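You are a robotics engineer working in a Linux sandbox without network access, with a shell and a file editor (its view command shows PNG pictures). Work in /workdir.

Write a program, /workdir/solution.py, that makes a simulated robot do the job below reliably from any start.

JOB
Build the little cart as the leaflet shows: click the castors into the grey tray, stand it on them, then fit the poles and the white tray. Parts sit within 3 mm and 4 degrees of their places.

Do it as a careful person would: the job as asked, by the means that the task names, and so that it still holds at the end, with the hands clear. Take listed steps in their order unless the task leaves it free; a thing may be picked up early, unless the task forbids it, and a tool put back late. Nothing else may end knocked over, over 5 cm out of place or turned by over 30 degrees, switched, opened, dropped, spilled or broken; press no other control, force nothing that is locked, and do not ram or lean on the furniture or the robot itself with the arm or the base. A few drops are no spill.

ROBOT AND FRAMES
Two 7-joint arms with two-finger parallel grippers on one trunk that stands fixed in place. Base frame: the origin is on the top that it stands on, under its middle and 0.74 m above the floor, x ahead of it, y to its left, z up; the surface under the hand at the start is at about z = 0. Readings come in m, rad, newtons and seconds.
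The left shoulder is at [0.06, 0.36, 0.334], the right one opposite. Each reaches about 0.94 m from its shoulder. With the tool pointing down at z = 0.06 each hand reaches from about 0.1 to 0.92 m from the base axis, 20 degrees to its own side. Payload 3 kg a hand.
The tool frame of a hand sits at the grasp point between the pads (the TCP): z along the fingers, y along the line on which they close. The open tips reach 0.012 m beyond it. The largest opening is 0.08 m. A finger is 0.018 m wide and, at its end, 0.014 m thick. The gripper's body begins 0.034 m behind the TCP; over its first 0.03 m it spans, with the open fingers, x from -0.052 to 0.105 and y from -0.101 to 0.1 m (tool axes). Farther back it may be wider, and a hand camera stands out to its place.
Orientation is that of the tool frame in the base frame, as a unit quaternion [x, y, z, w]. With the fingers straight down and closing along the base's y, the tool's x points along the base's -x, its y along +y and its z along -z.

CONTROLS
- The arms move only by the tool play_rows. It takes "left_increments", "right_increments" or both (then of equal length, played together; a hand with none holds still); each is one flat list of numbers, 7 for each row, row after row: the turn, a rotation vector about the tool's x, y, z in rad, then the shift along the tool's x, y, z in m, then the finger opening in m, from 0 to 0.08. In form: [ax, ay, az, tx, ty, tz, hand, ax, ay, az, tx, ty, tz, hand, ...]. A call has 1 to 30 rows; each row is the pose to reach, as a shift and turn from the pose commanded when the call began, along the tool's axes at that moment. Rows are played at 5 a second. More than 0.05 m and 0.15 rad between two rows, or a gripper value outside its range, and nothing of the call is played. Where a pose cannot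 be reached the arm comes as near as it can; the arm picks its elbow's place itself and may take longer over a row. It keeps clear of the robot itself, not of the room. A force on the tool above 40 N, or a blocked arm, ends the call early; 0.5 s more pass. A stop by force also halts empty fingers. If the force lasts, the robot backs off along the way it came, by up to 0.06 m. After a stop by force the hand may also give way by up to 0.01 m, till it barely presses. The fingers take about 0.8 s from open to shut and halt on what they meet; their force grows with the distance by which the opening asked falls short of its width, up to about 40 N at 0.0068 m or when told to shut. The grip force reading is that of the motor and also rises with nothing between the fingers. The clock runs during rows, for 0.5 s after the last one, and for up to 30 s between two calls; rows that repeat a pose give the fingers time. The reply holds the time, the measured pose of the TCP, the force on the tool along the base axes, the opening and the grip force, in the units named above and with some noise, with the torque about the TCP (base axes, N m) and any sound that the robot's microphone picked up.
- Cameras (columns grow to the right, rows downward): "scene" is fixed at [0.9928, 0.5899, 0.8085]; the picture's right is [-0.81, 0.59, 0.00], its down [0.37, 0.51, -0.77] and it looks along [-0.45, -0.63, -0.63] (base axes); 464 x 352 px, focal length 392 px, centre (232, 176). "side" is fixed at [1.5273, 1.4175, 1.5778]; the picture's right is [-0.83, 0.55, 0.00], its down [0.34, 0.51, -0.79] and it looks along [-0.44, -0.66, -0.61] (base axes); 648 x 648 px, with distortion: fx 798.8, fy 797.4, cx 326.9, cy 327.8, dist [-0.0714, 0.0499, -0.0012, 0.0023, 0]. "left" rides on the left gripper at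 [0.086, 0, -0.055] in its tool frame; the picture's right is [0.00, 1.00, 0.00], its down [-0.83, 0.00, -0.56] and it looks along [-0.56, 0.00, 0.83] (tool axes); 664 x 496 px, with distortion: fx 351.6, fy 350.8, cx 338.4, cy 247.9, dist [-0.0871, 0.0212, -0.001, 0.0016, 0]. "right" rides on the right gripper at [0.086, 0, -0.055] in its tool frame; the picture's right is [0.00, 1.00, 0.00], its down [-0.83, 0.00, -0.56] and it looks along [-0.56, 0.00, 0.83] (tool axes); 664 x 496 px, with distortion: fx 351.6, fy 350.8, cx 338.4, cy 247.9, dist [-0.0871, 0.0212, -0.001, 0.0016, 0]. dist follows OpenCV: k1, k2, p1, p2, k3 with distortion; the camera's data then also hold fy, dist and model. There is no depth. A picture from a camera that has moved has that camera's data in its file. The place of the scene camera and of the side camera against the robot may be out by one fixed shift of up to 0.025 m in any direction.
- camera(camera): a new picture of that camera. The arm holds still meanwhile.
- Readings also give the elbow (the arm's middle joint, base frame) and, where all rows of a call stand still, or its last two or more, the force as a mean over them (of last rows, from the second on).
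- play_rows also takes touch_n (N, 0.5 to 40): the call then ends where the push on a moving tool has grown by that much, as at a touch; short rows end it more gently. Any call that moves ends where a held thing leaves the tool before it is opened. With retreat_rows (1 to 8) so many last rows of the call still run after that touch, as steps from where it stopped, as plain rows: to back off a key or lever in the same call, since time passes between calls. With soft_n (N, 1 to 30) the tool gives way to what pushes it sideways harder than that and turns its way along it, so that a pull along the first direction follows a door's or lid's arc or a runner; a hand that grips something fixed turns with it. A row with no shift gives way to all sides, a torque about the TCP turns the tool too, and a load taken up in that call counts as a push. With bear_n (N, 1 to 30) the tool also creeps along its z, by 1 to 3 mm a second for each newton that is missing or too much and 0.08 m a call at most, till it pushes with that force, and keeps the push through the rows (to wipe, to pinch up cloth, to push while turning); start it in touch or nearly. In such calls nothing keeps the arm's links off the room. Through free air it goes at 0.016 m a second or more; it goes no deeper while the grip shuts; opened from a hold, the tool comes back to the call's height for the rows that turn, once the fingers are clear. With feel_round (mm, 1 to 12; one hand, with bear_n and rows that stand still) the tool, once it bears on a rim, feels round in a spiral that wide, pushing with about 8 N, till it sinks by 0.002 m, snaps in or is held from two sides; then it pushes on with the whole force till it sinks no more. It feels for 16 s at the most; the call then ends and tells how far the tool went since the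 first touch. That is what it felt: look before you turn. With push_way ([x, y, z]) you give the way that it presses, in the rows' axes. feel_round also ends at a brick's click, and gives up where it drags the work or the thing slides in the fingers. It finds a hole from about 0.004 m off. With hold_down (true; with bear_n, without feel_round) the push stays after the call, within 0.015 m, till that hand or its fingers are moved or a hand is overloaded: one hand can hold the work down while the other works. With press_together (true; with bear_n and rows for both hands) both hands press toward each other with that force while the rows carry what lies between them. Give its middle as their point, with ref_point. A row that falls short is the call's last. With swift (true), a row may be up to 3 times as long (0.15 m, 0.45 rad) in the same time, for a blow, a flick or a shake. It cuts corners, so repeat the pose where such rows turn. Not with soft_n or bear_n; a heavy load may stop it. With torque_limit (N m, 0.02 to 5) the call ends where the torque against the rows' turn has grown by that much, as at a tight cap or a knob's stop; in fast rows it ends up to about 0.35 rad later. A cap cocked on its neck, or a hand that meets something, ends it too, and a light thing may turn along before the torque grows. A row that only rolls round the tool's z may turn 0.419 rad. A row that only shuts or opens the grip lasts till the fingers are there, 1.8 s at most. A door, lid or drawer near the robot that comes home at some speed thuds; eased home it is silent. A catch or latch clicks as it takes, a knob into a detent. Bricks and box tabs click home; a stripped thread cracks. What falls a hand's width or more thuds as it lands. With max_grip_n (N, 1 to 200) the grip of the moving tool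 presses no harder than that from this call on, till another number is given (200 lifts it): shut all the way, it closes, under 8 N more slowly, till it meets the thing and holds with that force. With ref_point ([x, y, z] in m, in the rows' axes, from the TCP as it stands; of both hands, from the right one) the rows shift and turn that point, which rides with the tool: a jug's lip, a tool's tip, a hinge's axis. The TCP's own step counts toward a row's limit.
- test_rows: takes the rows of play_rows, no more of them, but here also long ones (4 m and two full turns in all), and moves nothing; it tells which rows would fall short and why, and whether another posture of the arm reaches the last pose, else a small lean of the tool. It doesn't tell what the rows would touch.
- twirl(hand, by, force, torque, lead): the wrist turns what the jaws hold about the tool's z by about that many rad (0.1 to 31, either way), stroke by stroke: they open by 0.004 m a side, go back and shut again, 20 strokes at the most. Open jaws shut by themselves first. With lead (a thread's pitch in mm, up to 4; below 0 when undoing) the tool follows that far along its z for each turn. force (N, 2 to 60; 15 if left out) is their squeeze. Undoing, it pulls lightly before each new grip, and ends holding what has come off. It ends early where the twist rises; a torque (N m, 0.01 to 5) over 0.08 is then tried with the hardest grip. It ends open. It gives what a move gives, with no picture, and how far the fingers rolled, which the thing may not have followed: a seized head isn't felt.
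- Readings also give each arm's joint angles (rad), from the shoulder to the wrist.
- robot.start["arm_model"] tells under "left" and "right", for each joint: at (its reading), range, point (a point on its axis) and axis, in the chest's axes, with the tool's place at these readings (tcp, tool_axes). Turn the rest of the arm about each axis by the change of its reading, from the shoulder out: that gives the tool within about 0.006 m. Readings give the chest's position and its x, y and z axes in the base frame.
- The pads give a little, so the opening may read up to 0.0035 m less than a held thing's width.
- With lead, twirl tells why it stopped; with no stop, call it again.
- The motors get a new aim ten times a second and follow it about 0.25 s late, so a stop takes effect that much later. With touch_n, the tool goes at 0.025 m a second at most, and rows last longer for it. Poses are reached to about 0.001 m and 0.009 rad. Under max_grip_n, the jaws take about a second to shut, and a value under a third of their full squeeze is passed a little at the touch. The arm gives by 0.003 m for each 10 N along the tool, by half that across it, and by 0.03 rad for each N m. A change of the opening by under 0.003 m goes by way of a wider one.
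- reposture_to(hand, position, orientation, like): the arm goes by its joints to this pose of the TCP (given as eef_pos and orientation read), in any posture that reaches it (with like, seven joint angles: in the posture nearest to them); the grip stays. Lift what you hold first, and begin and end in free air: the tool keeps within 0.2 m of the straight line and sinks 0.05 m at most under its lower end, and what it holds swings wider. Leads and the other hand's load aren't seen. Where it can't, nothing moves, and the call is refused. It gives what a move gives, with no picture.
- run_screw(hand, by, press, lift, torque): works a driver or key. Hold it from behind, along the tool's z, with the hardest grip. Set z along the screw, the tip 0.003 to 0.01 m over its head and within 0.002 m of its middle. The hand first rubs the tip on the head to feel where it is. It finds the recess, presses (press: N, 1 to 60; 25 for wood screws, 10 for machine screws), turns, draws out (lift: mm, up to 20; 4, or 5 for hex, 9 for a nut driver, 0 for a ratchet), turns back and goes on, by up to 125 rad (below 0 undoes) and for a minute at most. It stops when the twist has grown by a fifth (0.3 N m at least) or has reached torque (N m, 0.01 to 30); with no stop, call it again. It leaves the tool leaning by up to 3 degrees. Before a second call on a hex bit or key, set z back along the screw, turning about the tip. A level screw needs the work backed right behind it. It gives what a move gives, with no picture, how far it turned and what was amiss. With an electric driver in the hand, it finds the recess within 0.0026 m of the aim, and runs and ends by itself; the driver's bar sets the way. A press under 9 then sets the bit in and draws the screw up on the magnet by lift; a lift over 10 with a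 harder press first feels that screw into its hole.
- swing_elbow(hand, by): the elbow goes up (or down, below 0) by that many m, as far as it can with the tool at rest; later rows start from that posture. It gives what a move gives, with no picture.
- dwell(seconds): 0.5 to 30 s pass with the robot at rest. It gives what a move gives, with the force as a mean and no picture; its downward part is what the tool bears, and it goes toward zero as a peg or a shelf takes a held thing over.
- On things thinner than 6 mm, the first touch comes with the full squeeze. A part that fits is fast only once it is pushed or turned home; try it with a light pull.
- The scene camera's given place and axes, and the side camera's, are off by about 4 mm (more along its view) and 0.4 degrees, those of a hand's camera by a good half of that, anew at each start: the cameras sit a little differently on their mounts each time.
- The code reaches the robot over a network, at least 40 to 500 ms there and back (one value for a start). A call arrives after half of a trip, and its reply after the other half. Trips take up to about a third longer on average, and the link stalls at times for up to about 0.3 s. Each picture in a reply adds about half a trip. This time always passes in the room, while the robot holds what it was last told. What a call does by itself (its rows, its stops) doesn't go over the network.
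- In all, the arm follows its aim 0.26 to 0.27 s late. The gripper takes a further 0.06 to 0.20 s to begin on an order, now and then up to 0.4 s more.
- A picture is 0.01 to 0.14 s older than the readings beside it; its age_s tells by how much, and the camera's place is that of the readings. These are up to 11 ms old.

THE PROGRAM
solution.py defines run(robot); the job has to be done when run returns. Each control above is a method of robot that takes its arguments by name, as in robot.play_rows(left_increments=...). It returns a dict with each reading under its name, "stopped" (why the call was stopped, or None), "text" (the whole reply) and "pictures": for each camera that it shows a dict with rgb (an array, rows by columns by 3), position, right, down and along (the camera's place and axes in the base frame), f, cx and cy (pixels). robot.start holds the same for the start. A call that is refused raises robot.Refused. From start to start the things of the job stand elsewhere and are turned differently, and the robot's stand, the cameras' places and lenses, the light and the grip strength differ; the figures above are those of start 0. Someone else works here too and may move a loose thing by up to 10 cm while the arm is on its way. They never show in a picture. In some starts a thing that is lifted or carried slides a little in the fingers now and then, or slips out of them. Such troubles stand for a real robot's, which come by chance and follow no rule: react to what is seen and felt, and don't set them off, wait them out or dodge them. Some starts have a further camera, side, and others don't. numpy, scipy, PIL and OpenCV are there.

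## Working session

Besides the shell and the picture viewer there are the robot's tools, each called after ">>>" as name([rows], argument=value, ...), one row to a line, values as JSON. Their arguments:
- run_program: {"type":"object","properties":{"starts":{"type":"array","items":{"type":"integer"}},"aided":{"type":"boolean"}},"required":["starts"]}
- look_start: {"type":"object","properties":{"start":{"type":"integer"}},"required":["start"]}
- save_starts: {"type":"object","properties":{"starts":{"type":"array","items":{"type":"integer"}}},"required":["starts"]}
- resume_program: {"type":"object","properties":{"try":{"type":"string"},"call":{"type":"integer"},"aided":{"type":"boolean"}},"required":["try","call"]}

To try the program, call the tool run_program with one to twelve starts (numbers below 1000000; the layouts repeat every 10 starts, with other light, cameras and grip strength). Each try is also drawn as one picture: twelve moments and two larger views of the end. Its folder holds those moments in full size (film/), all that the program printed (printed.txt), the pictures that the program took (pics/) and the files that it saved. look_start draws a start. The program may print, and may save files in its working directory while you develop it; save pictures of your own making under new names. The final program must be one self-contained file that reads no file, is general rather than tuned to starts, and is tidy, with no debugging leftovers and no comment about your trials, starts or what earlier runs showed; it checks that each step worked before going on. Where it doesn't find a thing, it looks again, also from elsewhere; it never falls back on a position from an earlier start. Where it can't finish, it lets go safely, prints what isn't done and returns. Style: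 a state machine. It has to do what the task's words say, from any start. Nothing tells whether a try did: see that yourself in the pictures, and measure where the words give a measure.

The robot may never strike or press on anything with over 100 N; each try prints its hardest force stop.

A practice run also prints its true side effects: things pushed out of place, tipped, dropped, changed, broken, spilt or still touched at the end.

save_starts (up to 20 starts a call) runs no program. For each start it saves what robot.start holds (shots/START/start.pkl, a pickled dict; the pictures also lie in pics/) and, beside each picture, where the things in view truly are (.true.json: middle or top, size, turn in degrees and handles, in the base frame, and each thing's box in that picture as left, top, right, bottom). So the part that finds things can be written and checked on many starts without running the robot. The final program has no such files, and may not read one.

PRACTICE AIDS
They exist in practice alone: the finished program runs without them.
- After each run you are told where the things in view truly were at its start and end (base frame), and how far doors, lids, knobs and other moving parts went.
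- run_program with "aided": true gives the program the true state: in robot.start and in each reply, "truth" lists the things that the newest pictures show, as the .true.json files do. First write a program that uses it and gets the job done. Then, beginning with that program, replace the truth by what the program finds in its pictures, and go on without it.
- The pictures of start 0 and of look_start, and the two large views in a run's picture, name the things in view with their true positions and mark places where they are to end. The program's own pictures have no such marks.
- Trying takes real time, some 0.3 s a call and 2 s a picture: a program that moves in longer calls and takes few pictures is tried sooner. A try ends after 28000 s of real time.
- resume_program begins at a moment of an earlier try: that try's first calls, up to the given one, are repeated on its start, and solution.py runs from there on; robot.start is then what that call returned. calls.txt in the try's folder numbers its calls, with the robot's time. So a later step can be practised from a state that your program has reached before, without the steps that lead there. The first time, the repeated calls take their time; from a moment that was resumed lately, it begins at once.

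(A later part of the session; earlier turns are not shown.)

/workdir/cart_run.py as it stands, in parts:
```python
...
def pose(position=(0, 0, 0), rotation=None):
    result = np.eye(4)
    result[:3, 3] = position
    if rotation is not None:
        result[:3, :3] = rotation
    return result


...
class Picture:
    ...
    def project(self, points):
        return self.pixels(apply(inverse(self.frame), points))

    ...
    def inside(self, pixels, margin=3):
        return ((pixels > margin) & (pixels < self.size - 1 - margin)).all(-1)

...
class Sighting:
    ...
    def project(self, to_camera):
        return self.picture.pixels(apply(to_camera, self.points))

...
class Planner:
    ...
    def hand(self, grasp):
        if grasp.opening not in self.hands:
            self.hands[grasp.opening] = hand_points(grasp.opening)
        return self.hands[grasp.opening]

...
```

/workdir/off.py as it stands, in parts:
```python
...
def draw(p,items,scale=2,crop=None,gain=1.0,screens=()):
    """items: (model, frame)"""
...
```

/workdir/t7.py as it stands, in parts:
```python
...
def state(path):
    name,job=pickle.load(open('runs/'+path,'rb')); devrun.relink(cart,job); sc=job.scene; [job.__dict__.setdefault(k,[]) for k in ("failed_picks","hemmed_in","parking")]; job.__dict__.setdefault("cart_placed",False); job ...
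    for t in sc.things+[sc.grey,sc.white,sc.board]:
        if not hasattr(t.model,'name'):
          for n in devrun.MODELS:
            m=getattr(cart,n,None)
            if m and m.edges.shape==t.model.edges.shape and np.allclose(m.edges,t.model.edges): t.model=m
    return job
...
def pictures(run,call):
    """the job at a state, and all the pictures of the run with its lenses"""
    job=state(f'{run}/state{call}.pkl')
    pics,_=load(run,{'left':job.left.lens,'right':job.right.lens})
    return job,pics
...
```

View /workdir/runs/041_start69/film.png

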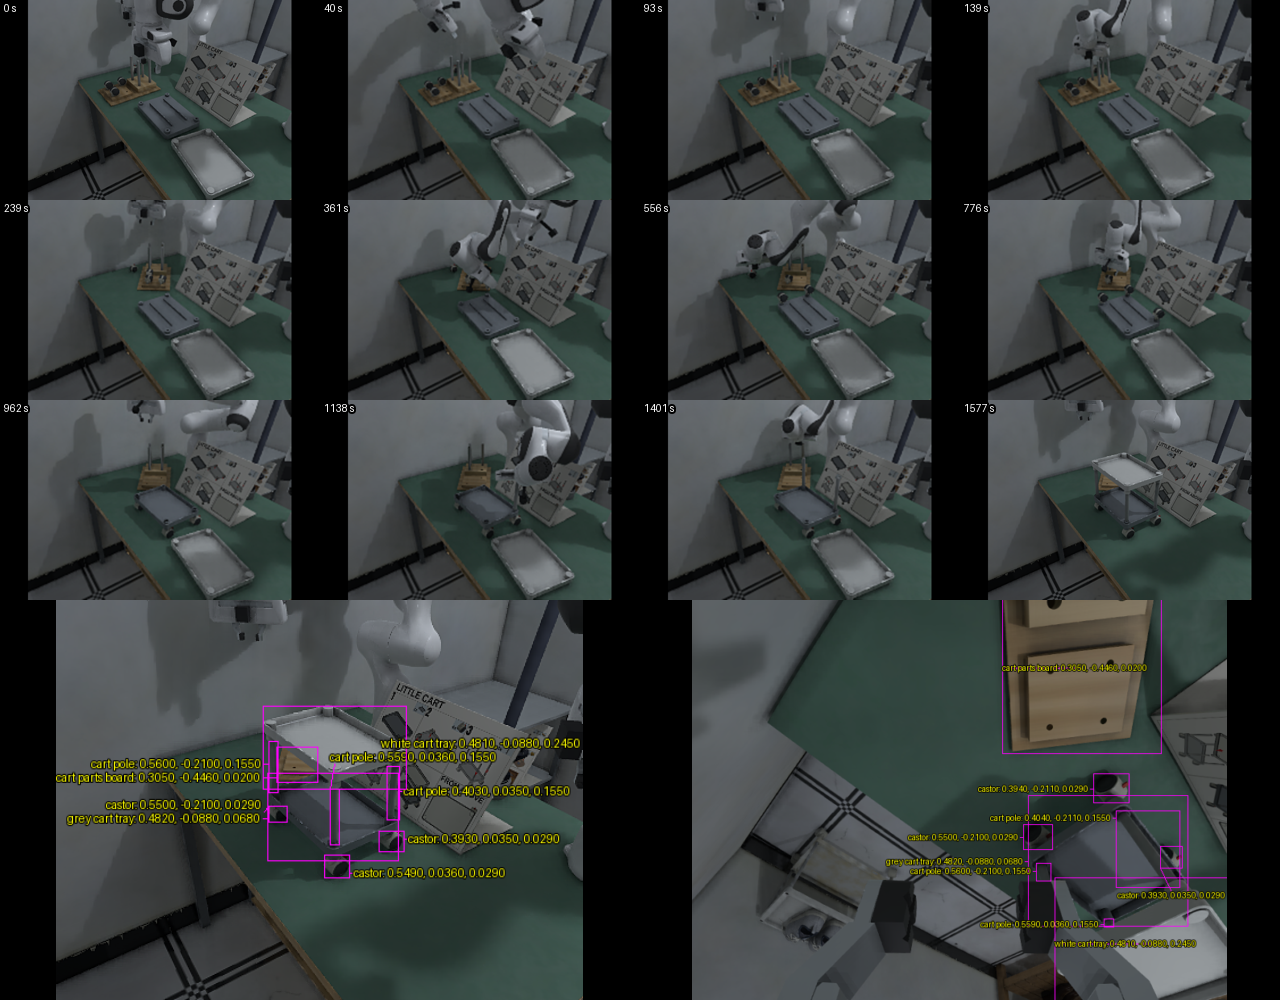

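```bash
cd /workdir && cat src/f_scene.py && sed -n 1,61p src/d_search.py
```

```text
# ------------------------------------------------------------------------------- scene

SURE = 0.5
HALF_TURN = pose(rotation=turn(Z, 180))
BELLY_UP = pose(rotation=turn(X, 180))
CART_HEIGHT = 0.089
TOP_ABOVE_CART = POLE_LENGTH - SOCKET_DEPTH - WHITE_SOCKET_DEPTH + WHITE_TRAY.height
TRAY_HALF = (0.140, 0.095)
TABLE = box((-1000, 2000), (-2000, 2000), (-1000, 0))
PEDESTALS = [rod((50, y, 0), (50, y, 200), 105) for y in (-360, 360)]
STRAY = Model([rod((0, 0, -21), (0, 0, 32), 36)], [ring((0, 0, 0), Z, 20)])
ANY_POLE = Model([rod((0, 0, -90), (0, 0, 90), 24)], [ring((0, 0, 0), Z, 8)])


class Thing:
    """A thing of the job.  It may ride on a carrier: another thing, or an arm."""

    def __init__(self, kind, model, frame=np.eye(4), carrier=None):
        self.kind, self.model = kind, model
        self.put(frame, carrier)

    def put(self, frame, carrier):
        self.carrier = carrier
        self.local = inverse(self.base) @ frame

    @property
    def base(self):
        if self.carrier is None:
            return np.eye(4)
        return self.carrier.tool if isinstance(self.carrier, Arm) else self.carrier.frame

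    @property
    def frame(self):
        return self.base @ self.local

    @property
    def centre(self):
        return self.frame[:3, 3]

    @property
    def solids(self):
        return self.model.at(self.frame)

    @property
    def holder(self):
        """The arm that bears it, or None."""
        return self.carrier.holder if isinstance(self.carrier, Thing) else self.carrier


def anything_below(height):
    return box((0, 800), (-800, 600), (-1000, height / MM))


def wall_at(y):
    return box((-1000, 2000), (-2000, y / MM - 5), (0, 2000))


def leaflet_wedge(foot, width):
    """The leaflet as a slab that leans back from the middle of its front edge."""
    return Solid(foot @ pose(rotation=turn(Y, -24)) @ pose([-0.1, 0, 0.15]), [0.1, width / 2 + 0.01, 0.15])


def leaflet_from(patch):
    """The leaflet's wedge from the longest straight stretch in the front of its patch."""
    front = np.array([(patch[patch[:, 1] == y, 0].max(), y, 0) for y in np.unique(patch[:, 1])])
    stretches = [(yaw, local[np.abs(local[:, 0] - x) < 0.003]) for yaw in range(-30, 31)
                 for local in [front @ turn(Z, yaw)] for x in local[::3, 0]]
    yaw, edge = max(stretches, key=lambda stretch: len(stretch[1]))
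    sideways = (patch @ turn(Z, yaw))[:, 1]
    middle = [edge[:, 0].mean() + 0.004, (sideways.min() + sideways.max()) / 2, 0]
    return leaflet_wedge(pose(rotation=turn(Z, yaw)) @ pose(middle), max(np.ptp(sideways), 0.42))


class Scene:
    """What is known of the table and of the things on it."""

    def __init__(self):
        self.grey = Thing("grey tray", GREY_TRAY, pose(rotation=turn(Z, 90)) @ BELLY_UP)
        self.white = Thing("white tray", WHITE_TRAY)
        self.board = Thing("board", BOARD)
        self.things, self.unknown = [], [anything_below(0.2)]
        self.table = np.zeros(CELLS.shape[:2], np.uint8)
        self.wall = wall_at(-0.68)
        self.leaflet = leaflet_wedge(pose([0.33, -0.03, 0]), 0.6)
        self.leaflet_seen = self.disturbed = False

    def on(self, carrier, kind=None):
        return [thing for thing in self.things if thing.carrier is carrier and kind in (None, thing.kind)]

    def count(self, kind):
        return sum(thing.kind == kind for thing in self.things)

    def whole(self, thing):
        """The solids of a thing and of all that rides on it."""
        return thing.solids + [solid for rider in self.on(thing) for solid in self.whole(rider)]

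    def riding(self, thing):
        """The solids that are carried along with a thing in a hand."""
        return [solid for rider in self.on(thing) if rider.holder for solid in rider.solids]

    def screens(self, *left_out):
        return [solid for thing in self.things if not thing.holder and thing not in left_out for solid in thing.solids]

    def with_riders(self, *things):
        return [*things] + [rider for thing in things for rider in self.on(thing)]

    def obstacles(self, *left_out):
        """All that a hand may meet, but for some things and what rides on them."""
        return [TABLE, self.wall, self.leaflet] + PEDESTALS + self.unknown + self.screens(*self.with_riders(*left_out))

    @property
    def trays(self):
        return self.grey, self.white

    @property
    def cart_stands(self):
        """Whether the grey tray stands level on its castors."""
        grey = self.grey
        return not grey.holder and angle_between(grey.frame[:3, 2], Z) < 2 and abs(grey.centre[2] - CART_HEIGHT) < 0.005

    @property
    def poles_fitted(self):
        return len(self.on(self.grey, "pole")) == 4

    def confirm(self, thing, pictures, sigmas=FLAT, spreads=(0.004, 0.012), pivot=None):
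        """Fit a thing near its known pose and keep the result, if the pictures bear it out."""
        screens = self.screens(thing) + self.riding(thing)
        best, share = thing.frame, 0.0
        for spread in spreads:
            frame, share_now = fit(thing.model, thing.frame, pictures, sigmas, spread, screens, pivot)
            if share_now > share:
                best, share = frame, share_now
            if share > 0.7:
                break
        if share > SURE:
            thing.put(best, thing.carrier)
        return share > SURE

    def confirm_standing(self, part, pictures):
        """The same for a part that stands in a hole, where it may lean.  One good picture will do."""
        foot = part.frame @ pose(-0.075 * (part.kind == "pole") * np.sign(part.frame[2, 2]) * Z)
        choices = [pictures] + [[picture] for picture in pictures] * (len(pictures) > 1)
        return any(self.confirm(part, chosen, IN_A_HOLE, (0.003, 0.008), foot) for chosen in choices)

    def in_view(self, thing, pictures):
        points = apply(thing.frame, thing.model.edges[:, :3])
        return np.mean(np.any([picture.shows(points) for picture in pictures], axis=0)) > 0.6

    def stays(self, thing, pictures):
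        """Whether nothing speaks against a tray or the board being where it was."""
        return thing in self.things and bool(
            thing.holder or not self.in_view(thing, pictures) or self.confirm(thing, pictures))

    def update(self, pictures):
        """Take stock from pictures of the table.  What is in a hand, in the cart or out of view is kept."""
        self.things = [thing for thing in self.things if thing in (self.board, self.grey, self.white)
                       or thing.holder or thing.carrier is self.grey or not self.in_view(thing, pictures)]
        self.table |= table_top(pictures)
        self.wall = wall_at(CELLS[self.table > 0][:, 1].min())
        self.find_board(pictures)
        self.find_trays(pictures)
        if not any(tray.holder for tray in self.trays):
            self.find_the_rest(pictures)
        self.unknown = []

    def enter(self, thing, frame, share, pictures):
        """Enter a tray or the board that a search has found, if the pictures bear it out."""
        if thing is not self.board and frame[:3, 0] @ thing.frame[:3, 0] < 0:
            frame = frame @ HALF_TURN
        self.things = [other for other in self.things if other is not thing]
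        thing.put(frame, None)
        if not self.confirm(thing, pictures) and share < 0.62:
            raise Trouble(f"the {thing.kind} is not found")
        self.things.append(thing)

    def find_board(self, pictures):
        """Find the board, and the parts that stand in its holes."""
        board = self.board
        if not self.stays(board, pictures):
            self.enter(board, *search(BOARD, pictures, woodlike, 0.009, (0.155, 0.095), (pose(), HALF_TURN)), pictures)
        kinds = (("pole", POLE, BOARD_POLE_SEATS), ("castor", CASTOR, BOARD_CASTOR_SEATS))
        parts = [Thing(kind, model, board.frame @ seat, board)
                 for kind, model, seats in kinds for seat in self.free_seats(board, seats)]
        parts = [part for part in parts if self.in_view(part, pictures)
                 and covered(pictures, np.array([[*part.centre[:2], z] for z in np.linspace(0.048, 0.064, 5)]))]
        self.things += parts
        for part in parts:
            if not self.confirm_standing(part, pictures):
                self.things.remove(part)
                if part.kind == "pole":
                    self.things.append(Thing("unknown", ANY_POLE, part.frame, board))

    def find_trays(self, pictures):
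        """Find the trays that have moved, a lost one first.  Once the poles are in, the white one may be on them."""
        grey, white = self.trays
        if white.carrier is grey:
            white.put(white.frame, None)
        for tray in sorted((white, grey) if self.poles_fitted else (grey, white), key=lambda tray: tray in self.things):
            if self.stays(tray, pictures):
                continue
            if tray is grey and not white.holder and white.centre[2] > TOP_ABOVE_CART and self.poles_fitted:
                grey.put(pose([*white.centre[:2], CART_HEIGHT], turn(Z, heading(grey.frame[:3, 0]) + wrapped(
                    heading(white.frame[:3, 0]) - heading(grey.frame[:3, 0]), 180))), None)
            else:
                self.enter(tray, *self.search_tray(tray, pictures), pictures)
        above = apply(inverse(grey.frame) @ white.frame, POSTS) - TOP_ABOVE_CART * Z
        if not white.holder and np.abs(np.abs(above) - np.abs(POSTS)).max() < 0.012:
            white.put(white.frame, grey)

    def search_tray(self, tray, pictures):
        """The pose of a tray and its support: level on the table or the poles, or after a mishap anyhow."""
        if tray is self.grey:
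            stances = [BELLY_UP] + [pose(CART_HEIGHT * Z)] * (len(self.on(tray, "castor")) == 4)
        else:
            stances = [pose(WHITE_TRAY.height * Z)] + [pose((CART_HEIGHT + TOP_ABOVE_CART) * Z)] * self.poles_fitted
        others = [other for other in self.trays if other is not tray and other in self.things and not other.holder]
        frame, share = best_of(search(tray.model, pictures, plasticlike, tray.model.hull.moved(stance).bounds[1, 2],
                                      TRAY_HALF, [stance], [other.centre for other in others]) for stance in stances)
        if not self.disturbed:
            return frame, share
        wheels = [HOOD.moved(castor.local) for castor in self.on(tray, "castor")]
        screens = self.screens(self.board, tray, *self.on(tray)) + [self.leaflet] + PEDESTALS
        level = fit(tray.model, frame, pictures, FLAT, 0.004, screens + [wheel.moved(frame) for wheel in wheels])
        print("level", level[0][:3, 3], level[0][:3, 2], level[1])  # dev
        if level[1] > 0.78:
            return level
        floors = self.board.solids + [other.model.hull.moved(other.frame) for other in others]
        leaning = locate_tray(tray.model, wheels, pictures, self.table, screens, floors)
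        print("leaning", leaning[0][:3, 3], leaning[0][:3, 2], leaning[1])  # dev
        return leaning if leaning[1] > level[1] + 0.05 else level

    def find_the_rest(self, pictures):
        """Enter the leaflet, and whatever lies loose on the table, the board or a tray."""
        def loose(*more_screens):
            return unexplained(pictures, self.table, heights(self.board.solids),
                               self.screens(self.board) + holes + PEDESTALS + list(more_screens))

        def is_leaflet(patch):
            return len(patch) * CELL ** 2 > 0.006 and patch[:, 0].mean() < 0.4

        holes = [solid.moved(self.board.frame) for solid in BOARD_HOLE_MOUTHS]
        if not self.leaflet_seen or any(map(is_leaflet, loose(self.leaflet))):
            for patch in filter(is_leaflet, loose()):
                self.leaflet, self.leaflet_seen = leaflet_from(patch), True
        found = loose(self.leaflet)
        for tray in self.trays if self.count("castor") < 4 else ():
            found += odd_patches(pictures, tray.solids[0], self.screens(*self.trays, self.board))
        for patch in sorted(found, key=len, reverse=True):
            known = [thing.centre for thing in self.things if thing.kind in ("stray", "castor")]
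            if all(np.linalg.norm(patch.mean(0) - centre) > 0.04 for centre in known):
                self.things.append(Thing("stray", STRAY, pose(patch.mean(0))))

    def guess_pole(self, pictures):
        """The likeliest pose of a loose pole, or None if nothing in the pictures looks like one."""
        trays, poles = self.trays, [thing for thing in self.things if thing.kind == "pole"]
        rims = [solid for tray in trays for solid in tray.solids if solid.bounds[1, 2] > tray.solids[0].bounds[1, 2]]
        screens = rims + [pole.solids[0] for pole in poles] + [self.leaflet] + PEDESTALS
        solids = [solid for thing in (*trays, *poles, self.board) for solid in thing.solids] + [TABLE]
        frame, likeness = locate_pole(pictures, self.table, screens, [tray.solids[0] for tray in trays], solids)
        print("pole guess", frame[:3, 3], frame[:3, 2], likeness)  # dev
        return frame if likeness > 0.35 * len(pictures) else None

    def enter_pole(self, guess, pictures):
        """Enter a loose pole, if the pictures show one about there.  It takes the place of what was not known."""
        vague = [thing for thing in self.things if thing.kind in ("stray", "unknown")]
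        frame, share = best_of(fit(POLE, guess @ pose(slide * Z), pictures, FREE, 0.004, self.screens(*vague))
                               for slide in np.arange(-0.03, 0.031, 0.01))
        print("pole fit", frame[:3, 3], frame[:3, 2], share)  # dev
        if share > SURE:
            sunk = POLE_RADIUS - clearance(self.screens(*vague) + [TABLE], apply(frame, POLE_SPINE))
            centre = frame[:3, 3] + np.clip(sunk, 0, 0.003) * Z
            pole = Thing("pole", POLE, pose(centre, axes(frame[:3, 2], Z + 0.01 * X)))
            skin = skin_of(pole.solids, 0.01)
            self.things = [pole] + [t for t in self.things if t not in vague or clearance(t.solids, skin) > 0.01]
        return share > SURE

    def free_seats(self, carrier, frames):
        taken = [thing.local[:3, 3] for thing in self.on(carrier)]
        return [frame for frame in frames if all(np.linalg.norm(frame[:3, 3] - other) > 0.03 for other in taken)]

    def belly_seats(self, castor, stances):
        """Poses in which a castor has room between the ribs of the upturned grey tray, which keep it from rolling."""
        grey = self.grey
        if angle_between(grey.frame[:3, 2], -Z) > 3:
            return []
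        around = self.screens(castor, grey) + grey.solids[1:]
        frames = [grey.frame @ pose([x, 0, -0.028]) @ BELLY_UP @ shifted(stance, -0.008 * stance[1, 2] * Y)
                  for x in (0, -0.055, 0.055) for stance in stances if abs(stance[1, 1]) < 0.1]
        return [frame for frame in frames if clearance(around, skin_of(CASTOR.at(frame), 0.008)) > 0.005]

    def run_off(self, centre, axle, solids):
        """The risk that a thing rolls off the table once it is set going, unless one of the solids stops it."""
        ways = np.array([turn(Z, yaw) @ np.cross(axle, Z) for yaw in (-20, 0, 20, 160, 180, 200)])
        distances = np.arange(0.01, 0.6, 0.01)
        runs = distances[-1] * under(centre + distances[:, None, None] * ways, self.table).mean(0)
        return np.mean(np.exp(-runs / 0.25) * ~hidden(solids, centre, centre + (runs[:, None] + 0.03) * ways))

    def table_seats(self, part, stances, near, step, count=12):
        """Poses in which a part has room on the table, with their costs.

        They are best near a point, away from the table's edge and the shoulders, and where the part can't roll far.
        """
        walled = CELLS[..., 1] < self.wall.bounds[1, 1] + 0.03
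        inland = cv2.distanceTransform(self.table | walled, cv2.DIST_L2, 3) * CELL
        spots = np.insert(CELLS[::step, ::step].reshape(-1, 2), 2, 0.0, 1)
        costs = (5 * np.linalg.norm(spots[:, :2] - near[:2], axis=1) + 25 * (0.18 - under(spots, inland)).clip(0)
                 + sum(40 * (0.27 - pedestal.distance(spots)).clip(0) for pedestal in PEDESTALS))
        around = [solid for solid in self.obstacles(part) if solid is not TABLE]
        skin = apply(inverse(part.frame), skin_of(self.whole(part), 0.014))
        radius = max(np.sort(np.ptp(skin, axis=0))[1] / 2, 0.05)
        room = np.min([solid.distance(spots + 0.005 * Z) for solid in around] + [under(spots, inland) - 0.01], axis=0)
        axle, found = {"castor": Y, "pole": Z}.get(part.kind), []
        for k in np.flatnonzero(room > radius)[np.argsort(costs[room > radius])]:
            for frame in (shifted(stance, spots[k]) for stance in stances):
                points = apply(frame, skin)
                margin = min(clearance(around, points, 0.04), under(points, inland).min())
                if margin > 0.012:
                    risk = 0.0 if axle is None else self.run_off(frame[:3, 3], frame[:3, :3] @ axle, around)
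                    found.append((frame, costs[k] + 30 * (0.04 - margin) + 20 * risk))
            if len(found) >= count * len(stances):
                break
        return sorted(found, key=lambda seat: seat[1])


# --------------------------------------------------------------------------- searching

CELL = 0.004
CELLS = np.dstack(np.meshgrid(np.arange(0.1, 0.9, CELL), np.arange(-0.85, 0.75, CELL), indexing="ij"))


def from_above(pictures, height, measure, screens=()):
    """For each picture, the measure at the cells of a level plane; masked where they are hidden."""
    points = np.dstack([CELLS, np.full(CELLS.shape[:2], height)])
    return np.ma.array([p.read(measure(p), p.project(points)) for p in pictures],
                       mask=[~p.shows(points, screens) for p in pictures])


def tablelike(picture):
    return picture.share_of(picture.lens.table)


def woodlike(picture):
    return picture.share_of(WOOD)


def plasticlike(picture):
    return 1 - np.maximum(tablelike(picture), woodlike(picture))


def covered(pictures, points):
    """Whether neither wood nor table shows at these points in any picture."""
    return all(p.read(plasticlike(p), p.project(points)).mean() > 0.25 for p in pictures if p.shows(points).all())


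def rectangles(image, half, count):
    """The poses of the best few rectangles that are bright within and dark all round."""
    reach = int((np.hypot(*half) + 0.03) / CELL)
    spots = np.dstack(np.mgrid[-reach:reach + 1, -reach:reach + 1]) * CELL
    yaws, scores = np.arange(0, 180, 4), []
    for yaw in yaws:
        beyond = (np.abs(spots @ turn(Z, yaw)[:2, :2]) - half).max(-1)
        within, around = (beyond < 0) * (1 + 2.0 * (beyond > -0.02)), (beyond > 0) & (beyond < 0.02)
        scores.append(cv2.filter2D(image, -1, within / within.sum() - around / around.sum()))
    best, found = np.max(scores, 0), []
    for _ in range(count):
        cell = np.unravel_index(best.argmax(), best.shape)
        found.append(pose([*CELLS[cell], 0], turn(Z, yaws[np.argmax(scores, 0)[cell]])))
        best[np.linalg.norm(CELLS - CELLS[cell], axis=-1) < 0.12] = -1
    return found


def search(model, pictures, measure, height, half, stances, taken=()):
    """Find a thing with a rectangular outline at this height that stands in one of the stances, away from taken places.

    Returns its pose and support.  Each picture also judges by itself, since the cameras may not agree yet.
    """
    def judged(guess):
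        singles = [[picture] for picture in pictures if picture.inside(picture.project(guess[:3, 3]), 60)]
        fits = [fit(model, guess, chosen, FLAT, 0.01) for chosen in [pictures] + singles]
        return fits[0][0], np.mean([share for _, share in fits])

    image = from_above(pictures, height, measure).mean(0).filled(0.3).astype(np.float32)
    guesses = [spot @ stance for spot in rectangles(image, half, 3) for stance in stances]
    return best_of(judged(guess) for guess in guesses if all(np.linalg.norm(guess[:3, 3] - p) > 0.075 for p in taken))
```

```bash
cd /workdir && cat > t75.py <<'E'
from t7 import *
import re
run='041_start69'
job,pics=pictures(run,9)
job2=state(run+'/state54.pkl')
for a in ('left','right'):
    c=getattr(job2,a).lens.correction; print(a,c[:3,3]*1000,np.degrees(Rotation.from_matrix(c[:3,:3]).as_rotvec()))
T=pose([0.51,-0.403,0])
ims=[]
for P in (pics[0:4],pics[4:8],pics[8:12],pics[12:14]):
    for G in (T,T@HALF_TURN):
        singles=[[p] for p in P if p.inside(p.project(G[:3,3]),60)]
        fits=[fit(BOARD,G,c,FLAT,0.01) for c in [P]+singles]
        print([p.hand[0] for p in P],[(np.round(f[:3,3]*1000,1).tolist(),round(s,2)) for f,s in fits])
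F=fit(BOARD,T,pics[:4],FLAT,0.01)[0]
cv2.imwrite('v/a.png',np.hstack([cv2.resize(draw(p,[(BOARD,F)],3,150,1.3),(800,800)) for p in pics[2:4]]))
E
python t75.py; grep -h -m3 "fit board\|fit grey\|fit white" runs/039*/trace.txt runs/04[01]*/trace.txt | awk '{printf "%s %s %s %s; ", $2,$4,$5,$6; if (NR%3==0) print ""}'
```

```text
left [ 0.8079 -1.8344 -3.0499] [ 0.2007 -0.0039  0.069 ]
right [-0.6354  1.2553  5.8672] [ 0.032  -0.0749 -0.088 ]
['l', 'l', 'r', 'r'] [([507.7, -401.0, -0.8], 0.44), ([508.1, -399.5, 0.2], 0.46), ([507.6, -401.6, 0.0], 0.46)]
['l', 'l', 'r', 'r'] [([505.6, -400.9, -0.4], 0.38), ([505.8, -399.9, 0.1], 0.38), ([502.7, -402.5, -0.0], 0.39)]
['l', 'l', 'r', 'r'] [([507.9, -401.5, 0.2], 0.37), ([508.1, -401.1, 0.1], 0.4), ([507.8, -402.3, 0.0], 0.44)]
['l', 'l', 'r', 'r'] [([505.9, -401.8, 0.1], 0.35), ([506.4, -399.6, 0.1], 0.37), ([506.1, -403.7, 0.1], 0.37)]
['l', 'l', 'r', 'r'] [([508.7, -402.1, 0.2], 0.38), ([508.9, -402.1, 0.2], 0.4), ([508.5, -403.4, 0.1], 0.47)]
['l', 'l', 'r', 'r'] [([505.6, -402.4, -0.5], 0.47), ([505.5, -402.3, -0.2], 0.55), ([505.9, -402.6, -0.2], 0.44)]
['l', 'r'] [([506.7, -401.3, 0.2], 0.44), ([506.7, -401.3, 0.2], 0.44)]
['l', 'r'] [([504.1, -401.2, 0.1], 0.5), ([504.1, -401.2, 0.1], 0.5)]
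board [0.71] moved 0.1; grey pic3 [0.66, 0.65]; white pic3 [0.8] moved; 
board [0.67, 0.67] moved; grey pic3 [0.85] moved; white pic3 [0.85] moved; 
board [0.7] moved 2.0; grey pic3 [0.7, 0.69]; white pic3 [0.88] moved; 
board [0.69, 0.69] moved; grey pic3 [0.64, 0.64]; white pic3 [0.88] moved; 
board [0.74] moved 1.0; grey pic3 [0.65, 0.65]; white pic3 [0.92] moved; 
board [0.67, 0.67] moved; grey pic3 [0.65, 0.65]; white pic3 [0.83] moved; 
board [0.71] moved 0.0; grey pic3 [0.92] moved; white pic3 [0.92] moved; 
board [0.61, 0.61] moved; grey pic3 [0.77] moved; white pic3 [0.82] moved; 
board [0.74] moved 0.5; grey pic3 [0.84] moved; white pic3 [0.82] moved; 
board [0.63, 0.62] moved; grey pic3 [0.64, 0.63]; white pic3 [0.54, 0.54]; 
board [0.69, 0.69] moved; grey pic3 [0.73] moved; white pic3 [0.67, 0.67]; 
board [0.73] moved 0.2; grey pic3 [0.66, 0.66]; white pic3 [0.88] moved; 
board [0.81] moved 0.3; grey pic3 [0.7, 0.7]; white pic3 [0.89] moved; 
board [0.7, 0.7] moved; grey pic3 [0.74] moved; white pic3 [0.72] moved; 
board [0.84] moved 0.3; grey pic3 [0.94] moved; white pic3 [0.85] moved; 
board [0.67, 0.67] moved; grey pic3 [0.53, 0.43]; white pic3 [0.59, 0.59]; 
board [0.46, 0.46] moved; board [0.36, 0.36] moved; board [0.47, 0.47] moved; 
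board [0.65, 0.65] moved; grey pic3 [0.66, 0.66]; white pic3 [0.85] moved; 
board [0.78] moved 0.3; grey pic3 [0.84] moved; white pic3 [0.88] moved; 
board [0.75] moved 1.1; grey pic3 [0.62, 0.62]; white pic3 [0.6, 0.61]; 
board [0.81] moved 0.6; grey pic3 [0.92] moved; white pic3 [0.85] moved; 
board [0.8] moved 0.4; grey pic3 [0.74] moved; white pic3 [0.86] moved; 
```

View /workdir/v/a.png

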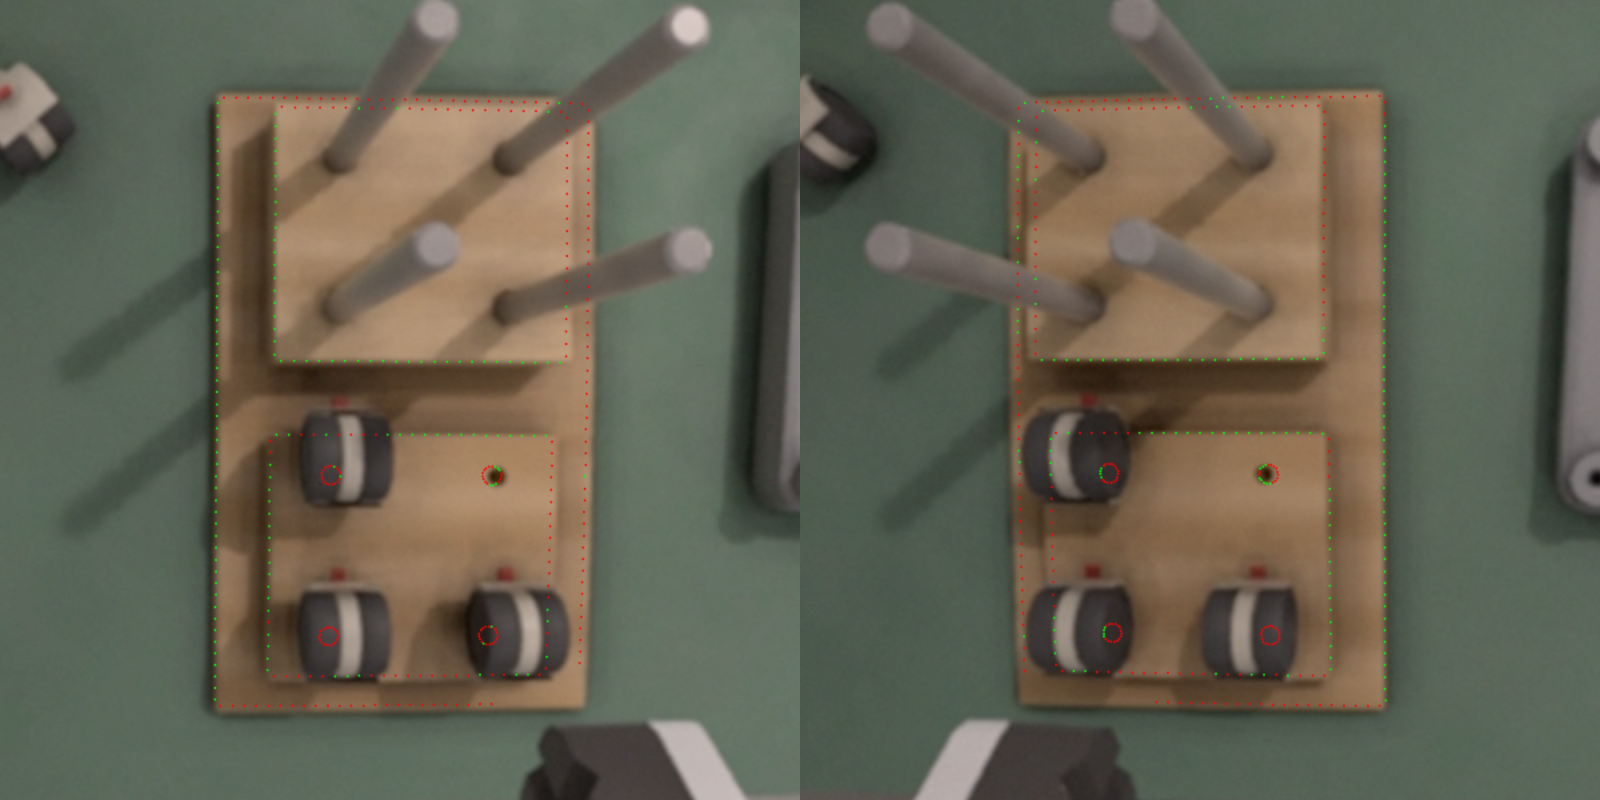

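```bash
cd /workdir && cat src/g_planning.py && cat sim.py
```

```text
# ---------------------------------------------------------------------------- planning

# A grasp is the tool's pose in the frame of a part; a rough one will only do to bring the part to
# where it is taken anew.  A seat is a pose of the part on a carrier (None for the table or the
# air), how deep it goes in, and the force that tells it is home.
Grasp = namedtuple("Grasp", "frame opening width cost rough", defaults=(False,))
Seat = namedtuple("Seat", "carrier local depth force cost", defaults=(0.0, 3.0, 0.0))
Plan = namedtuple("Plan", "grasp seat")

HOVER = 0.025
LIFT = 0.045


def seat_frame(seat):
    return seat.local if seat.carrier is None else seat.carrier.frame @ seat.local


def attitude(grasp):
    return tuple(grasp.frame[:3, :3].round(2).ravel())


def hover(seat, grasp):
    """The tool's pose with the part a little above its seat."""
    return shifted(seat_frame(seat) @ grasp.frame, (seat.depth + HOVER) * Z)


def withdrawn(frame, distance):
    """A tool pose drawn back from a grasp, as nearly straight up as the open fingers allow."""
    slope = frame[2, 1]
    return shifted(frame, distance * unit(Z - slope * frame[:3, 1] - slope ** 2 * frame[:3, 2]))


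def spun(frame, step):
    """The pose turned about the vertical through its origin, all the way round."""
    return [pose(frame[:3, 3], turn(Z, yaw) @ frame[:3, :3]) for yaw in range(0, 360, step)]


def castor_grasps():
    """By the faces of the wheel from all round, or by the tread beside the stem.

    Those are shunned from which the camera sees the wheel alone, and not how the stem points.
    """
    grasps = []
    for angle, side in itertools.product(range(-170, 181, 10), (0, 180)):
        by_faces = pose(rotation=turn(Y, angle) @ turn(Z, side))
        blind = 2.0 * (angle_between(apply(by_faces, CAMERA_AT), -Z) < 30)
        grasps += [Grasp(by_faces @ pose(0.005 * Z), 0.056, WHEEL_WIDTH, blind),
                   Grasp(by_faces @ pose(-0.002 * Z), 0.056, WHEEL_WIDTH, blind + 0.3),
                   Grasp(by_faces @ pose(-0.006 * Z), 0.044, WHEEL_WIDTH, blind + 1)]
        if abs(angle) <= 90:
            by_tread = pose(rotation=turn(X, angle) @ turn(Z, side + 90)) @ pose(-0.005 * Z)
            grasps.append(Grasp(by_tread, 0.068, 0.0445, 4.0))
    return grasps


def castor_pinches():
    """Rough grasps with the fingertips: askew by the faces, or across the wheel in any direction."""
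    skin = skin_of(CASTOR.solids + [TAB], 0.003)

    def pinch(frame, cost):
        points = apply(inverse(frame), skin)
        met = points[(np.abs(points[:, 0]) < 0.009) & (points[:, 2] < 0.012), 1]
        width = np.ptp(met)
        return Grasp(frame @ pose((met.min() + width / 2) * Y), round(width + 0.014, 3), min(width, 0.047), cost, True)

    grasps = []
    for angle, side in itertools.product(range(0, 360, 15), (0, 180)):
        for (axis, back), skew in itertools.product(((X, 0.01), (Z, 0.005)), (-20, 20)):
            grasps.append(pinch(pose(rotation=turn(Y, angle) @ turn(Z, side) @ turn(axis, skew)) @ pose(-back * Z), 6))
        for roll, skew in itertools.product(range(-90, 91, 15), (0, -18, 18)):
            across = pose(rotation=turn(Y, angle) @ turn(X, roll) @ turn(Z, side + 90) @ turn(X, skew))
            back = 0.007 + 0.009 * np.sin(np.radians(roll)) ** 2
            grasps.append(pinch(across @ pose(-back * Z), 5 + abs(skew) / 6))
    return [grasp for grasp in grasps if grasp.opening < 0.068]


def pole_grasps():
    """Near an end: from beyond it, or aslant from the pole's x, which is up when it lies; else roughly, farther in."""
    grasps = []
    for end in (0, 180):
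        near_end = pose(rotation=turn(X, end)) @ pose((POLE_LENGTH / 2 - 0.021) * Z)
        grasps += [Grasp(frame @ pose(rotation=DOWN), 0.036, 2 * POLE_RADIUS, 0.0) for frame in spun(near_end, 30)]
        for inward, roll, lean, side in itertools.product((0, 0.045), (0, -15, 15), range(-30, 31, 15), (0, 180)):
            aslant = pose(-inward * Z, turn(Z, roll) @ turn(Y, 90 + lean) @ DOWN @ turn(Z, side))
            back = 0.007 + 0.00014 * abs(lean)
            grasps.append(Grasp(near_end @ aslant @ pose(-back * Z), 0.03, 2 * POLE_RADIUS,
                                1 + (abs(lean) + abs(roll)) / 30, bool(inward) or lean > 0))
    return grasps


def tray_grasps(tray):
    """By a long wall from the open side, best in its middle and square to it; or roughly, by a rib on the belly."""
    grasps = []
    for side, yaw in itertools.product((-1, 1), (0, 180)):
        for along, lean in itertools.product((0, -0.04, 0.04), (0, -25, 25)):
            depth = 0.002 if lean else 0.005
            wall = pose([along, side * WALL_Y, tray.rim - depth], turn(Y, lean) @ turn(Z, yaw) @ DOWN)
            grasps.append(Grasp(wall, 0.036, 0.0035, 100 * abs(along) + abs(lean) / 5))
        for along in (0, -0.008, 0.008):
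            rib = pose([along, side * RIB_Y, -tray.height - 0.0015], turn(Z, yaw))
            grasps.append(Grasp(rib, 0.03, 0.004, 30 * abs(along), True))
    return grasps


GRASPS = {"castor": castor_grasps() + castor_pinches(), "pole": pole_grasps(),
          "grey tray": tray_grasps(GREY_TRAY), "white tray": tray_grasps(WHITE_TRAY)}


class Planner:
    """Chooses a grasp and a seat for a part so that the hand has room at both and gets there.

    The seats come in tiers.  The first holds those where the part is to end; from a seat of a
    later tier it has to be taken anew, for a seat of an earlier one.  The later seats of a tray
    are in the air, and there it is the other hand that takes it.
    """

    MOST_ROUTES = 40
    MOST_ROUGH_GRASPS = 120

    def __init__(self, scene, arm, part, tiers=(), shunned=(), left_out=()):
        self.arm, self.neighbour, self.tiers, self.shunned = arm, arm.other.bulk, tiers, shunned
        self.hands_over = part in scene.trays and len(tiers) > 1
        self.most_tilt = {"castor": 72, "pole": 95}.get(part.kind, 106)
        self.own = [solid.moved(inverse(part.frame)) for solid in scene.whole(part)]
        self.around = scene.obstacles(part, *left_out)
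        self.roofs = [] if part in scene.trays else scene.screens(part, *scene.with_riders(scene.board, *left_out))
        self.hands, self.tables = {}, []
        grasps = GRASPS[part.kind]
        if part not in scene.trays:
            rough = self.roomy([] if part.holder else [grasp for grasp in grasps if grasp.rough], part.frame)
            grasps = [grasp for grasp in grasps if not grasp.rough] + rough[:self.MOST_ROUGH_GRASPS]
        self.grasps = [g for g in grasps if clearance(self.own, apply(g.frame, self.hand(g)), 0.01) > 0.0005]

    def successor(self):
        """The planner for the hand that takes the part anew."""
        twin = copy.copy(self)
        if self.hands_over:
            twin.arm, twin.neighbour = self.arm.other, []
        return twin

    def hand(self, grasp):
        if grasp.opening not in self.hands:
            self.hands[grasp.opening] = hand_points(grasp.opening)
        return self.hands[grasp.opening]

    def strain(self, grasp, frame):
        """A cost that grows as the open hand leans or gets less room, with the part at this pose."""
        frame = frame @ grasp.frame
        if -frame[2, 2] < np.cos(np.radians(self.most_tilt)):
            return np.inf
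        room = clearance(self.around, apply(frame, self.hand(grasp)), 0.014)
        return np.inf if room < 0.0015 else ((0.014 - room) / 0.009) ** 2 + (tilt(frame) / 45) ** 2

    def roomy(self, grasps, start):
        """Those of the grasps for which there is room at a start pose, the cheapest first."""
        costs = np.array([grasp.cost + self.strain(grasp, start) for grasp in grasps])
        return [grasps[k] for k in np.argsort(costs)[:np.isfinite(costs).sum()]]

    def table(self, tier):
        """For the seats of a tier: the strains by seat and grasp, and the cost of going on from each seat."""
        while len(self.tables) <= tier:
            seats = self.tiers[len(self.tables)]
            strains = [self.strain(grasp, frame) for frame in map(seat_frame, seats) for grasp in self.grasps]
            strains = np.reshape(strains, (len(seats), len(self.grasps)))
            onward = np.array([seat.cost for seat in seats], float)
            if self.tables:
                ends = np.vstack([earlier + cost[:, None] for earlier, cost in self.tables]).min(0, initial=np.inf)
                onward += 2 + (strains + ends + [grasp.cost for grasp in self.grasps]).min(1, initial=np.inf)
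            self.tables.append((strains, onward))
        return self.tables[tier]

    def way_out(self, start, grasp):
        """The shifts that lift the part, after drawing it out from under what is over it; or None."""
        def covered(slide):
            return hidden(self.roofs, start[:3, 3] + slide + 10 * Z, skin + slide + 0.005 * Z, -0.001).any()

        skin = apply(start, skin_of(self.own, 0.014))
        if not covered(0 * X):
            return [LIFT * Z]
        points = np.vstack([skin, apply(start @ grasp.frame, self.hand(grasp))])
        least = min(clearance(self.around, points + 0.003 * Z), 0.003) - 0.001
        for far, yaw in itertools.product(np.arange(0.03, 0.19, 0.03), heading(start[:3, 2]) + np.arange(0, 360, 45)):
            slide = far * turn(Z, yaw) @ X
            swept = points + 0.003 * Z + np.outer(np.linspace(0, 1, int(far / 0.01)), slide)[:, None]
            if not covered(slide * (1 - 0.012 / far)) and clearance(self.around, swept) > least:
                return [0.003 * Z, slide, LIFT * Z]
        return None

    def approach(self, start, grasp):
        """The tool's pose and the joint angles once the part is lifted, or None if the arm does not get to it."""
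        arm = self.arm
        if start is None:
            return arm.aim, arm.joints
        there = start @ grasp.frame
        if any((np.array(gap_between(there, other)) < (0.03, 15)).all() for other in self.shunned):
            return None
        shifts = self.way_out(start, grasp)
        if shifts is None:
            return None
        then = [there] + [shifted(there, way) for way in np.cumsum(shifts, axis=0)]
        solids = self.around + self.neighbour + [solid.moved(start) for solid in self.own]
        route = Router(arm.chain, self.hand(grasp), solids).route(arm.aim, arm.joints, withdrawn(there, LIFT), then)
        return route and (then[-1], route.joints)

    def within_reach(self, start):
        """The grasps to which the arm gets at a start pose: the cheapest first, one for each attitude of the hand."""
        seen = set()
        for grasp in self.roomy(self.grasps, start):
            if attitude(grasp) not in seen and self.approach(start, grasp):
                yield grasp
            seen.add(attitude(grasp))

    def carry(self, lifted, joints, grasp, seat, may_swing=True):
        """The route on which the part gets over its seat, or None."""
        load = hand_points(grasp.width, [solid.moved(inverse(grasp.frame)) for solid in self.own])
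        router = Router(self.arm.chain, load, self.around + self.neighbour, True)
        return router.route(lifted, joints, hover(seat, grasp), [seat_frame(seat) @ grasp.frame], may_swing=may_swing)

    def suits(self, grasp, tier):
        last = tier == len(self.tiers) - 1
        return grasp.rough == last if self.hands_over else last or not grasp.rough

    def options(self, tier, start, held):
        """The pairs of grasp and seat in a tier that leave the hand room, the cheapest first."""
        seats, grasps = self.tiers[tier], [held] if held else self.grasps
        first = [np.inf if not self.suits(grasp, tier) else 0.0 if held else grasp.cost + self.strain(grasp, start)
                 for grasp in grasps]
        if not seats or np.isinf(first).all():
            return []
        frames = np.array([grasp.frame for grasp in grasps])
        if held:
            picks = self.arm.aim[None]
            onward = self.table(tier)[1] if tier else np.array([seat.cost for seat in seats])
            costs = np.array([[self.strain(held, seat_frame(seat))] for seat in seats])
        else:
            picks, (strains, onward) = start @ frames, self.table(tier)
            costs = strains + first
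        puts = np.array([seat_frame(seat) for seat in seats])[:, None] @ frames
        turns = np.abs(wrapped(yaw_of(picks) - yaw_of(self.arm.aim))) + np.abs(wrapped(yaw_of(puts) - yaw_of(picks)))
        costs = costs + onward[:, None] + turns / 900
        order = np.argsort(costs, axis=None)[:np.isfinite(costs).sum()]
        return [Plan(grasps[g], seats[s]) for s, g in zip(*np.unravel_index(order, costs.shape))]

    def choose(self, start=None, held=None, tiers=None):
        """The best plan for the part, which lies at a start pose or is held by a grasp; or None.

        A plan in which the arm has to swing the part round by its joints is the last resort of its tier.
        """
        approaches = {}
        for tier in range(len(self.tiers) if tiers is None else tiers):
            refused, dead_ends, last_resort = set(), set(), None
            for grasp, seat in self.options(tier, start, held):
                way = attitude(grasp)
                if way not in approaches:
                    approaches[way] = self.approach(start, grasp)
                if not approaches[way] or (way, id(seat)) in refused or id(seat) in dead_ends:
                    continue
                route = self.carry(*approaches[way], grasp, seat, last_resort is None)
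                refused.add((way, id(seat)))
                if route and tier and not self.successor().choose(seat_frame(seat), tiers=tier):
                    dead_ends.add(id(seat))
                elif route and route.stops:
                    last_resort = Plan(grasp, seat)
                elif route:
                    return Plan(grasp, seat)
                if len(refused) + 3 * len(dead_ends) > self.MOST_ROUTES:
                    break
            if last_resort:
                return last_resort
        return None


def clearings(scene, arm, part):
    """The trays that keep a hand from a part, each with seats on the table where it would not; the best first."""
    def hinders(tray, points):
        return clearance(scene.whole(tray), points) < 0.01

    def keeps_off(tray, frame, points):
        return clearance(scene.whole(tray), apply(tray.frame @ inverse(frame), points), 0.03) > 0.022

    trays = [tray for tray in scene.trays if not hidden(tray.solids[:1], part.centre - Z, part.centre[None])[0]]
    planner, upward = Planner(scene, arm, part, left_out=trays), np.outer(np.arange(0, 0.2, 0.04), Z)[:, None]
    over_part, found = skin_of(part.solids, 0.014) + upward[1:], []
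    hands = [(grasp.cost / 4, apply(part.frame @ grasp.frame, planner.hand(grasp)[::3]) + upward)
             for grasp in itertools.islice(planner.within_reach(part.frame), 24)]
    for tray in trays:
        spaces = [(cost + 4 * any(hinders(other, hand) for other in trays if other is not tray), hand)
                  for cost, hand in hands if hinders(tray, hand) or hinders(tray, over_part)]
        spaces.sort(key=lambda space: space[0])
        stances = spun(pose(tray.centre * Z, axes(Z * np.sign(tray.frame[2, 2]), tray.frame[:3, 0])), 30)
        seats = []
        for frame, cost in scene.table_seats(tray, stances[:4] + stances[-3:], tray.centre, 5, 200) if spaces else ():
            cost += next((extra for extra, hand in spaces if keeps_off(tray, frame, hand)), np.inf)
            if np.isfinite(cost):
                cost += 3 * (not keeps_off(tray, frame, over_part)) + gap_between(frame, tray.frame)[1] / 90
                seats.append(Seat(None, frame, cost=cost))
        if seats:
            found.append((tray, sorted(seats, key=lambda seat: seat.cost)[:30]))
    return sorted(found, key=lambda clearing: clearing[1][0].cost)


"""kinematic stand-in for the robot, for planning tests"""
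from t7 import *
import re
class Fake:
    class Refused(Exception): pass
    def __init__(s,job):
        s.job=job; s.log=[]; rig=job.rig; rig.robot=s
        for a in (rig.left,rig.right):
            T=a.tool; a.bias=np.zeros(3); s.set(a,T,a.joints,a.width); a.aim=T
    def set(s,a,T,q,w):
        rd=dict(s.job.rig.reading); h=a.side
        rd.update({h+'_eef_pos':T[:3,3].tolist(),h+'_orientation':Rotation.from_matrix(T[:3,:3]).as_quat().tolist(),h+'_joint angles':list(q),h+'_grip_width':w,'stopped':None,'text':''}); s.job.rig.reading=rd; return rd
    def play_rows(s,**k):
        h='left' if 'left_increments' in k else 'right'; a=getattr(s.job,h); rows=np.reshape(k[h+'_increments'],(-1,7))
        P=[a.aim@twist(np.r_[r[3:6],r[:3]]) for r in rows]
        for p,q in zip([a.aim]+P,P):
            d,an=gap_between(p,q); assert d<0.05 and an<8.6,(d,an)
        Q=a.chain.follow(P,a.joints)
        if Q is None: print('   FELL SHORT'); Q=[a.joints]*len(P)
        s.log+=[(h,'row',p,q) for p,q in zip(P,Q)]
        return s.set(a,P[-1],Q[-1],rows[-1,6] if rows[-1,6]>0 else (s.job.grasp.width if s.job.grasp else 0.01))
    def reposture_to(s,hand,position,orientation,like):
        a=getattr(s.job,hand); T=pose(position,Rotation.from_quat(orientation).as_matrix()); s.log.append((hand,'swing',T,np.array(like)))
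        return s.set(a,T,like,a.width)
RUNS={0:'027_start0',1:'031_start31',2:'026_start2',3:'029_start13',4:'027_start4',5:'029_start15',6:'029_start16',7:'028_start7',8:'031_start38',9:'029_start9'}
def layout(k,first='fetch_castor'):
    tr=open(f'runs/{RUNS[k]}/trace.txt').read()
    job=state(f"{RUNS[k]}/state{re.search('== '+first+r' call (\d+)',tr).group(1)}.pkl"); job.fake=Fake(job); job.scene.unknown=[]
    for s in job.scene.on(None,'stray'):
        for m in re.finditer(r'^stray \[(.*?)\] \[(.*?)\] \[(.*?)\] (.*)',tr,re.M):
            a,c,z=(np.array(m.group(i).split(),float) for i in (1,2,3))
            if np.linalg.norm(a-s.centre)<0.02:
                s.kind,s.model='castor',CASTOR; s.put(pose(c,axes(z,-Z if z[2]>-0.3 else Z)),None); break
    return job
def summary(job,n0,part):
    L=[l for l in job.fake.log[n0:] if l[0]==part.holder.side]; loc=part.local
    pts=apply(inverse(part.frame),skin_of(job.scene.whole(part),0.02))
    low=[apply(l[2]@loc,pts)[:,2].min() for l in L]; c=np.array([(l[2]@loc)[:3,3] for l in L])
    return f"rows {len(L)} swings {sum(l[1]=='swing' for l in L)} bottom mean {np.mean(low):.3f} max {max(low):.3f} maxx {c[:,0].max():.2f} q {np.round(L[-1][3],1)}"
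```

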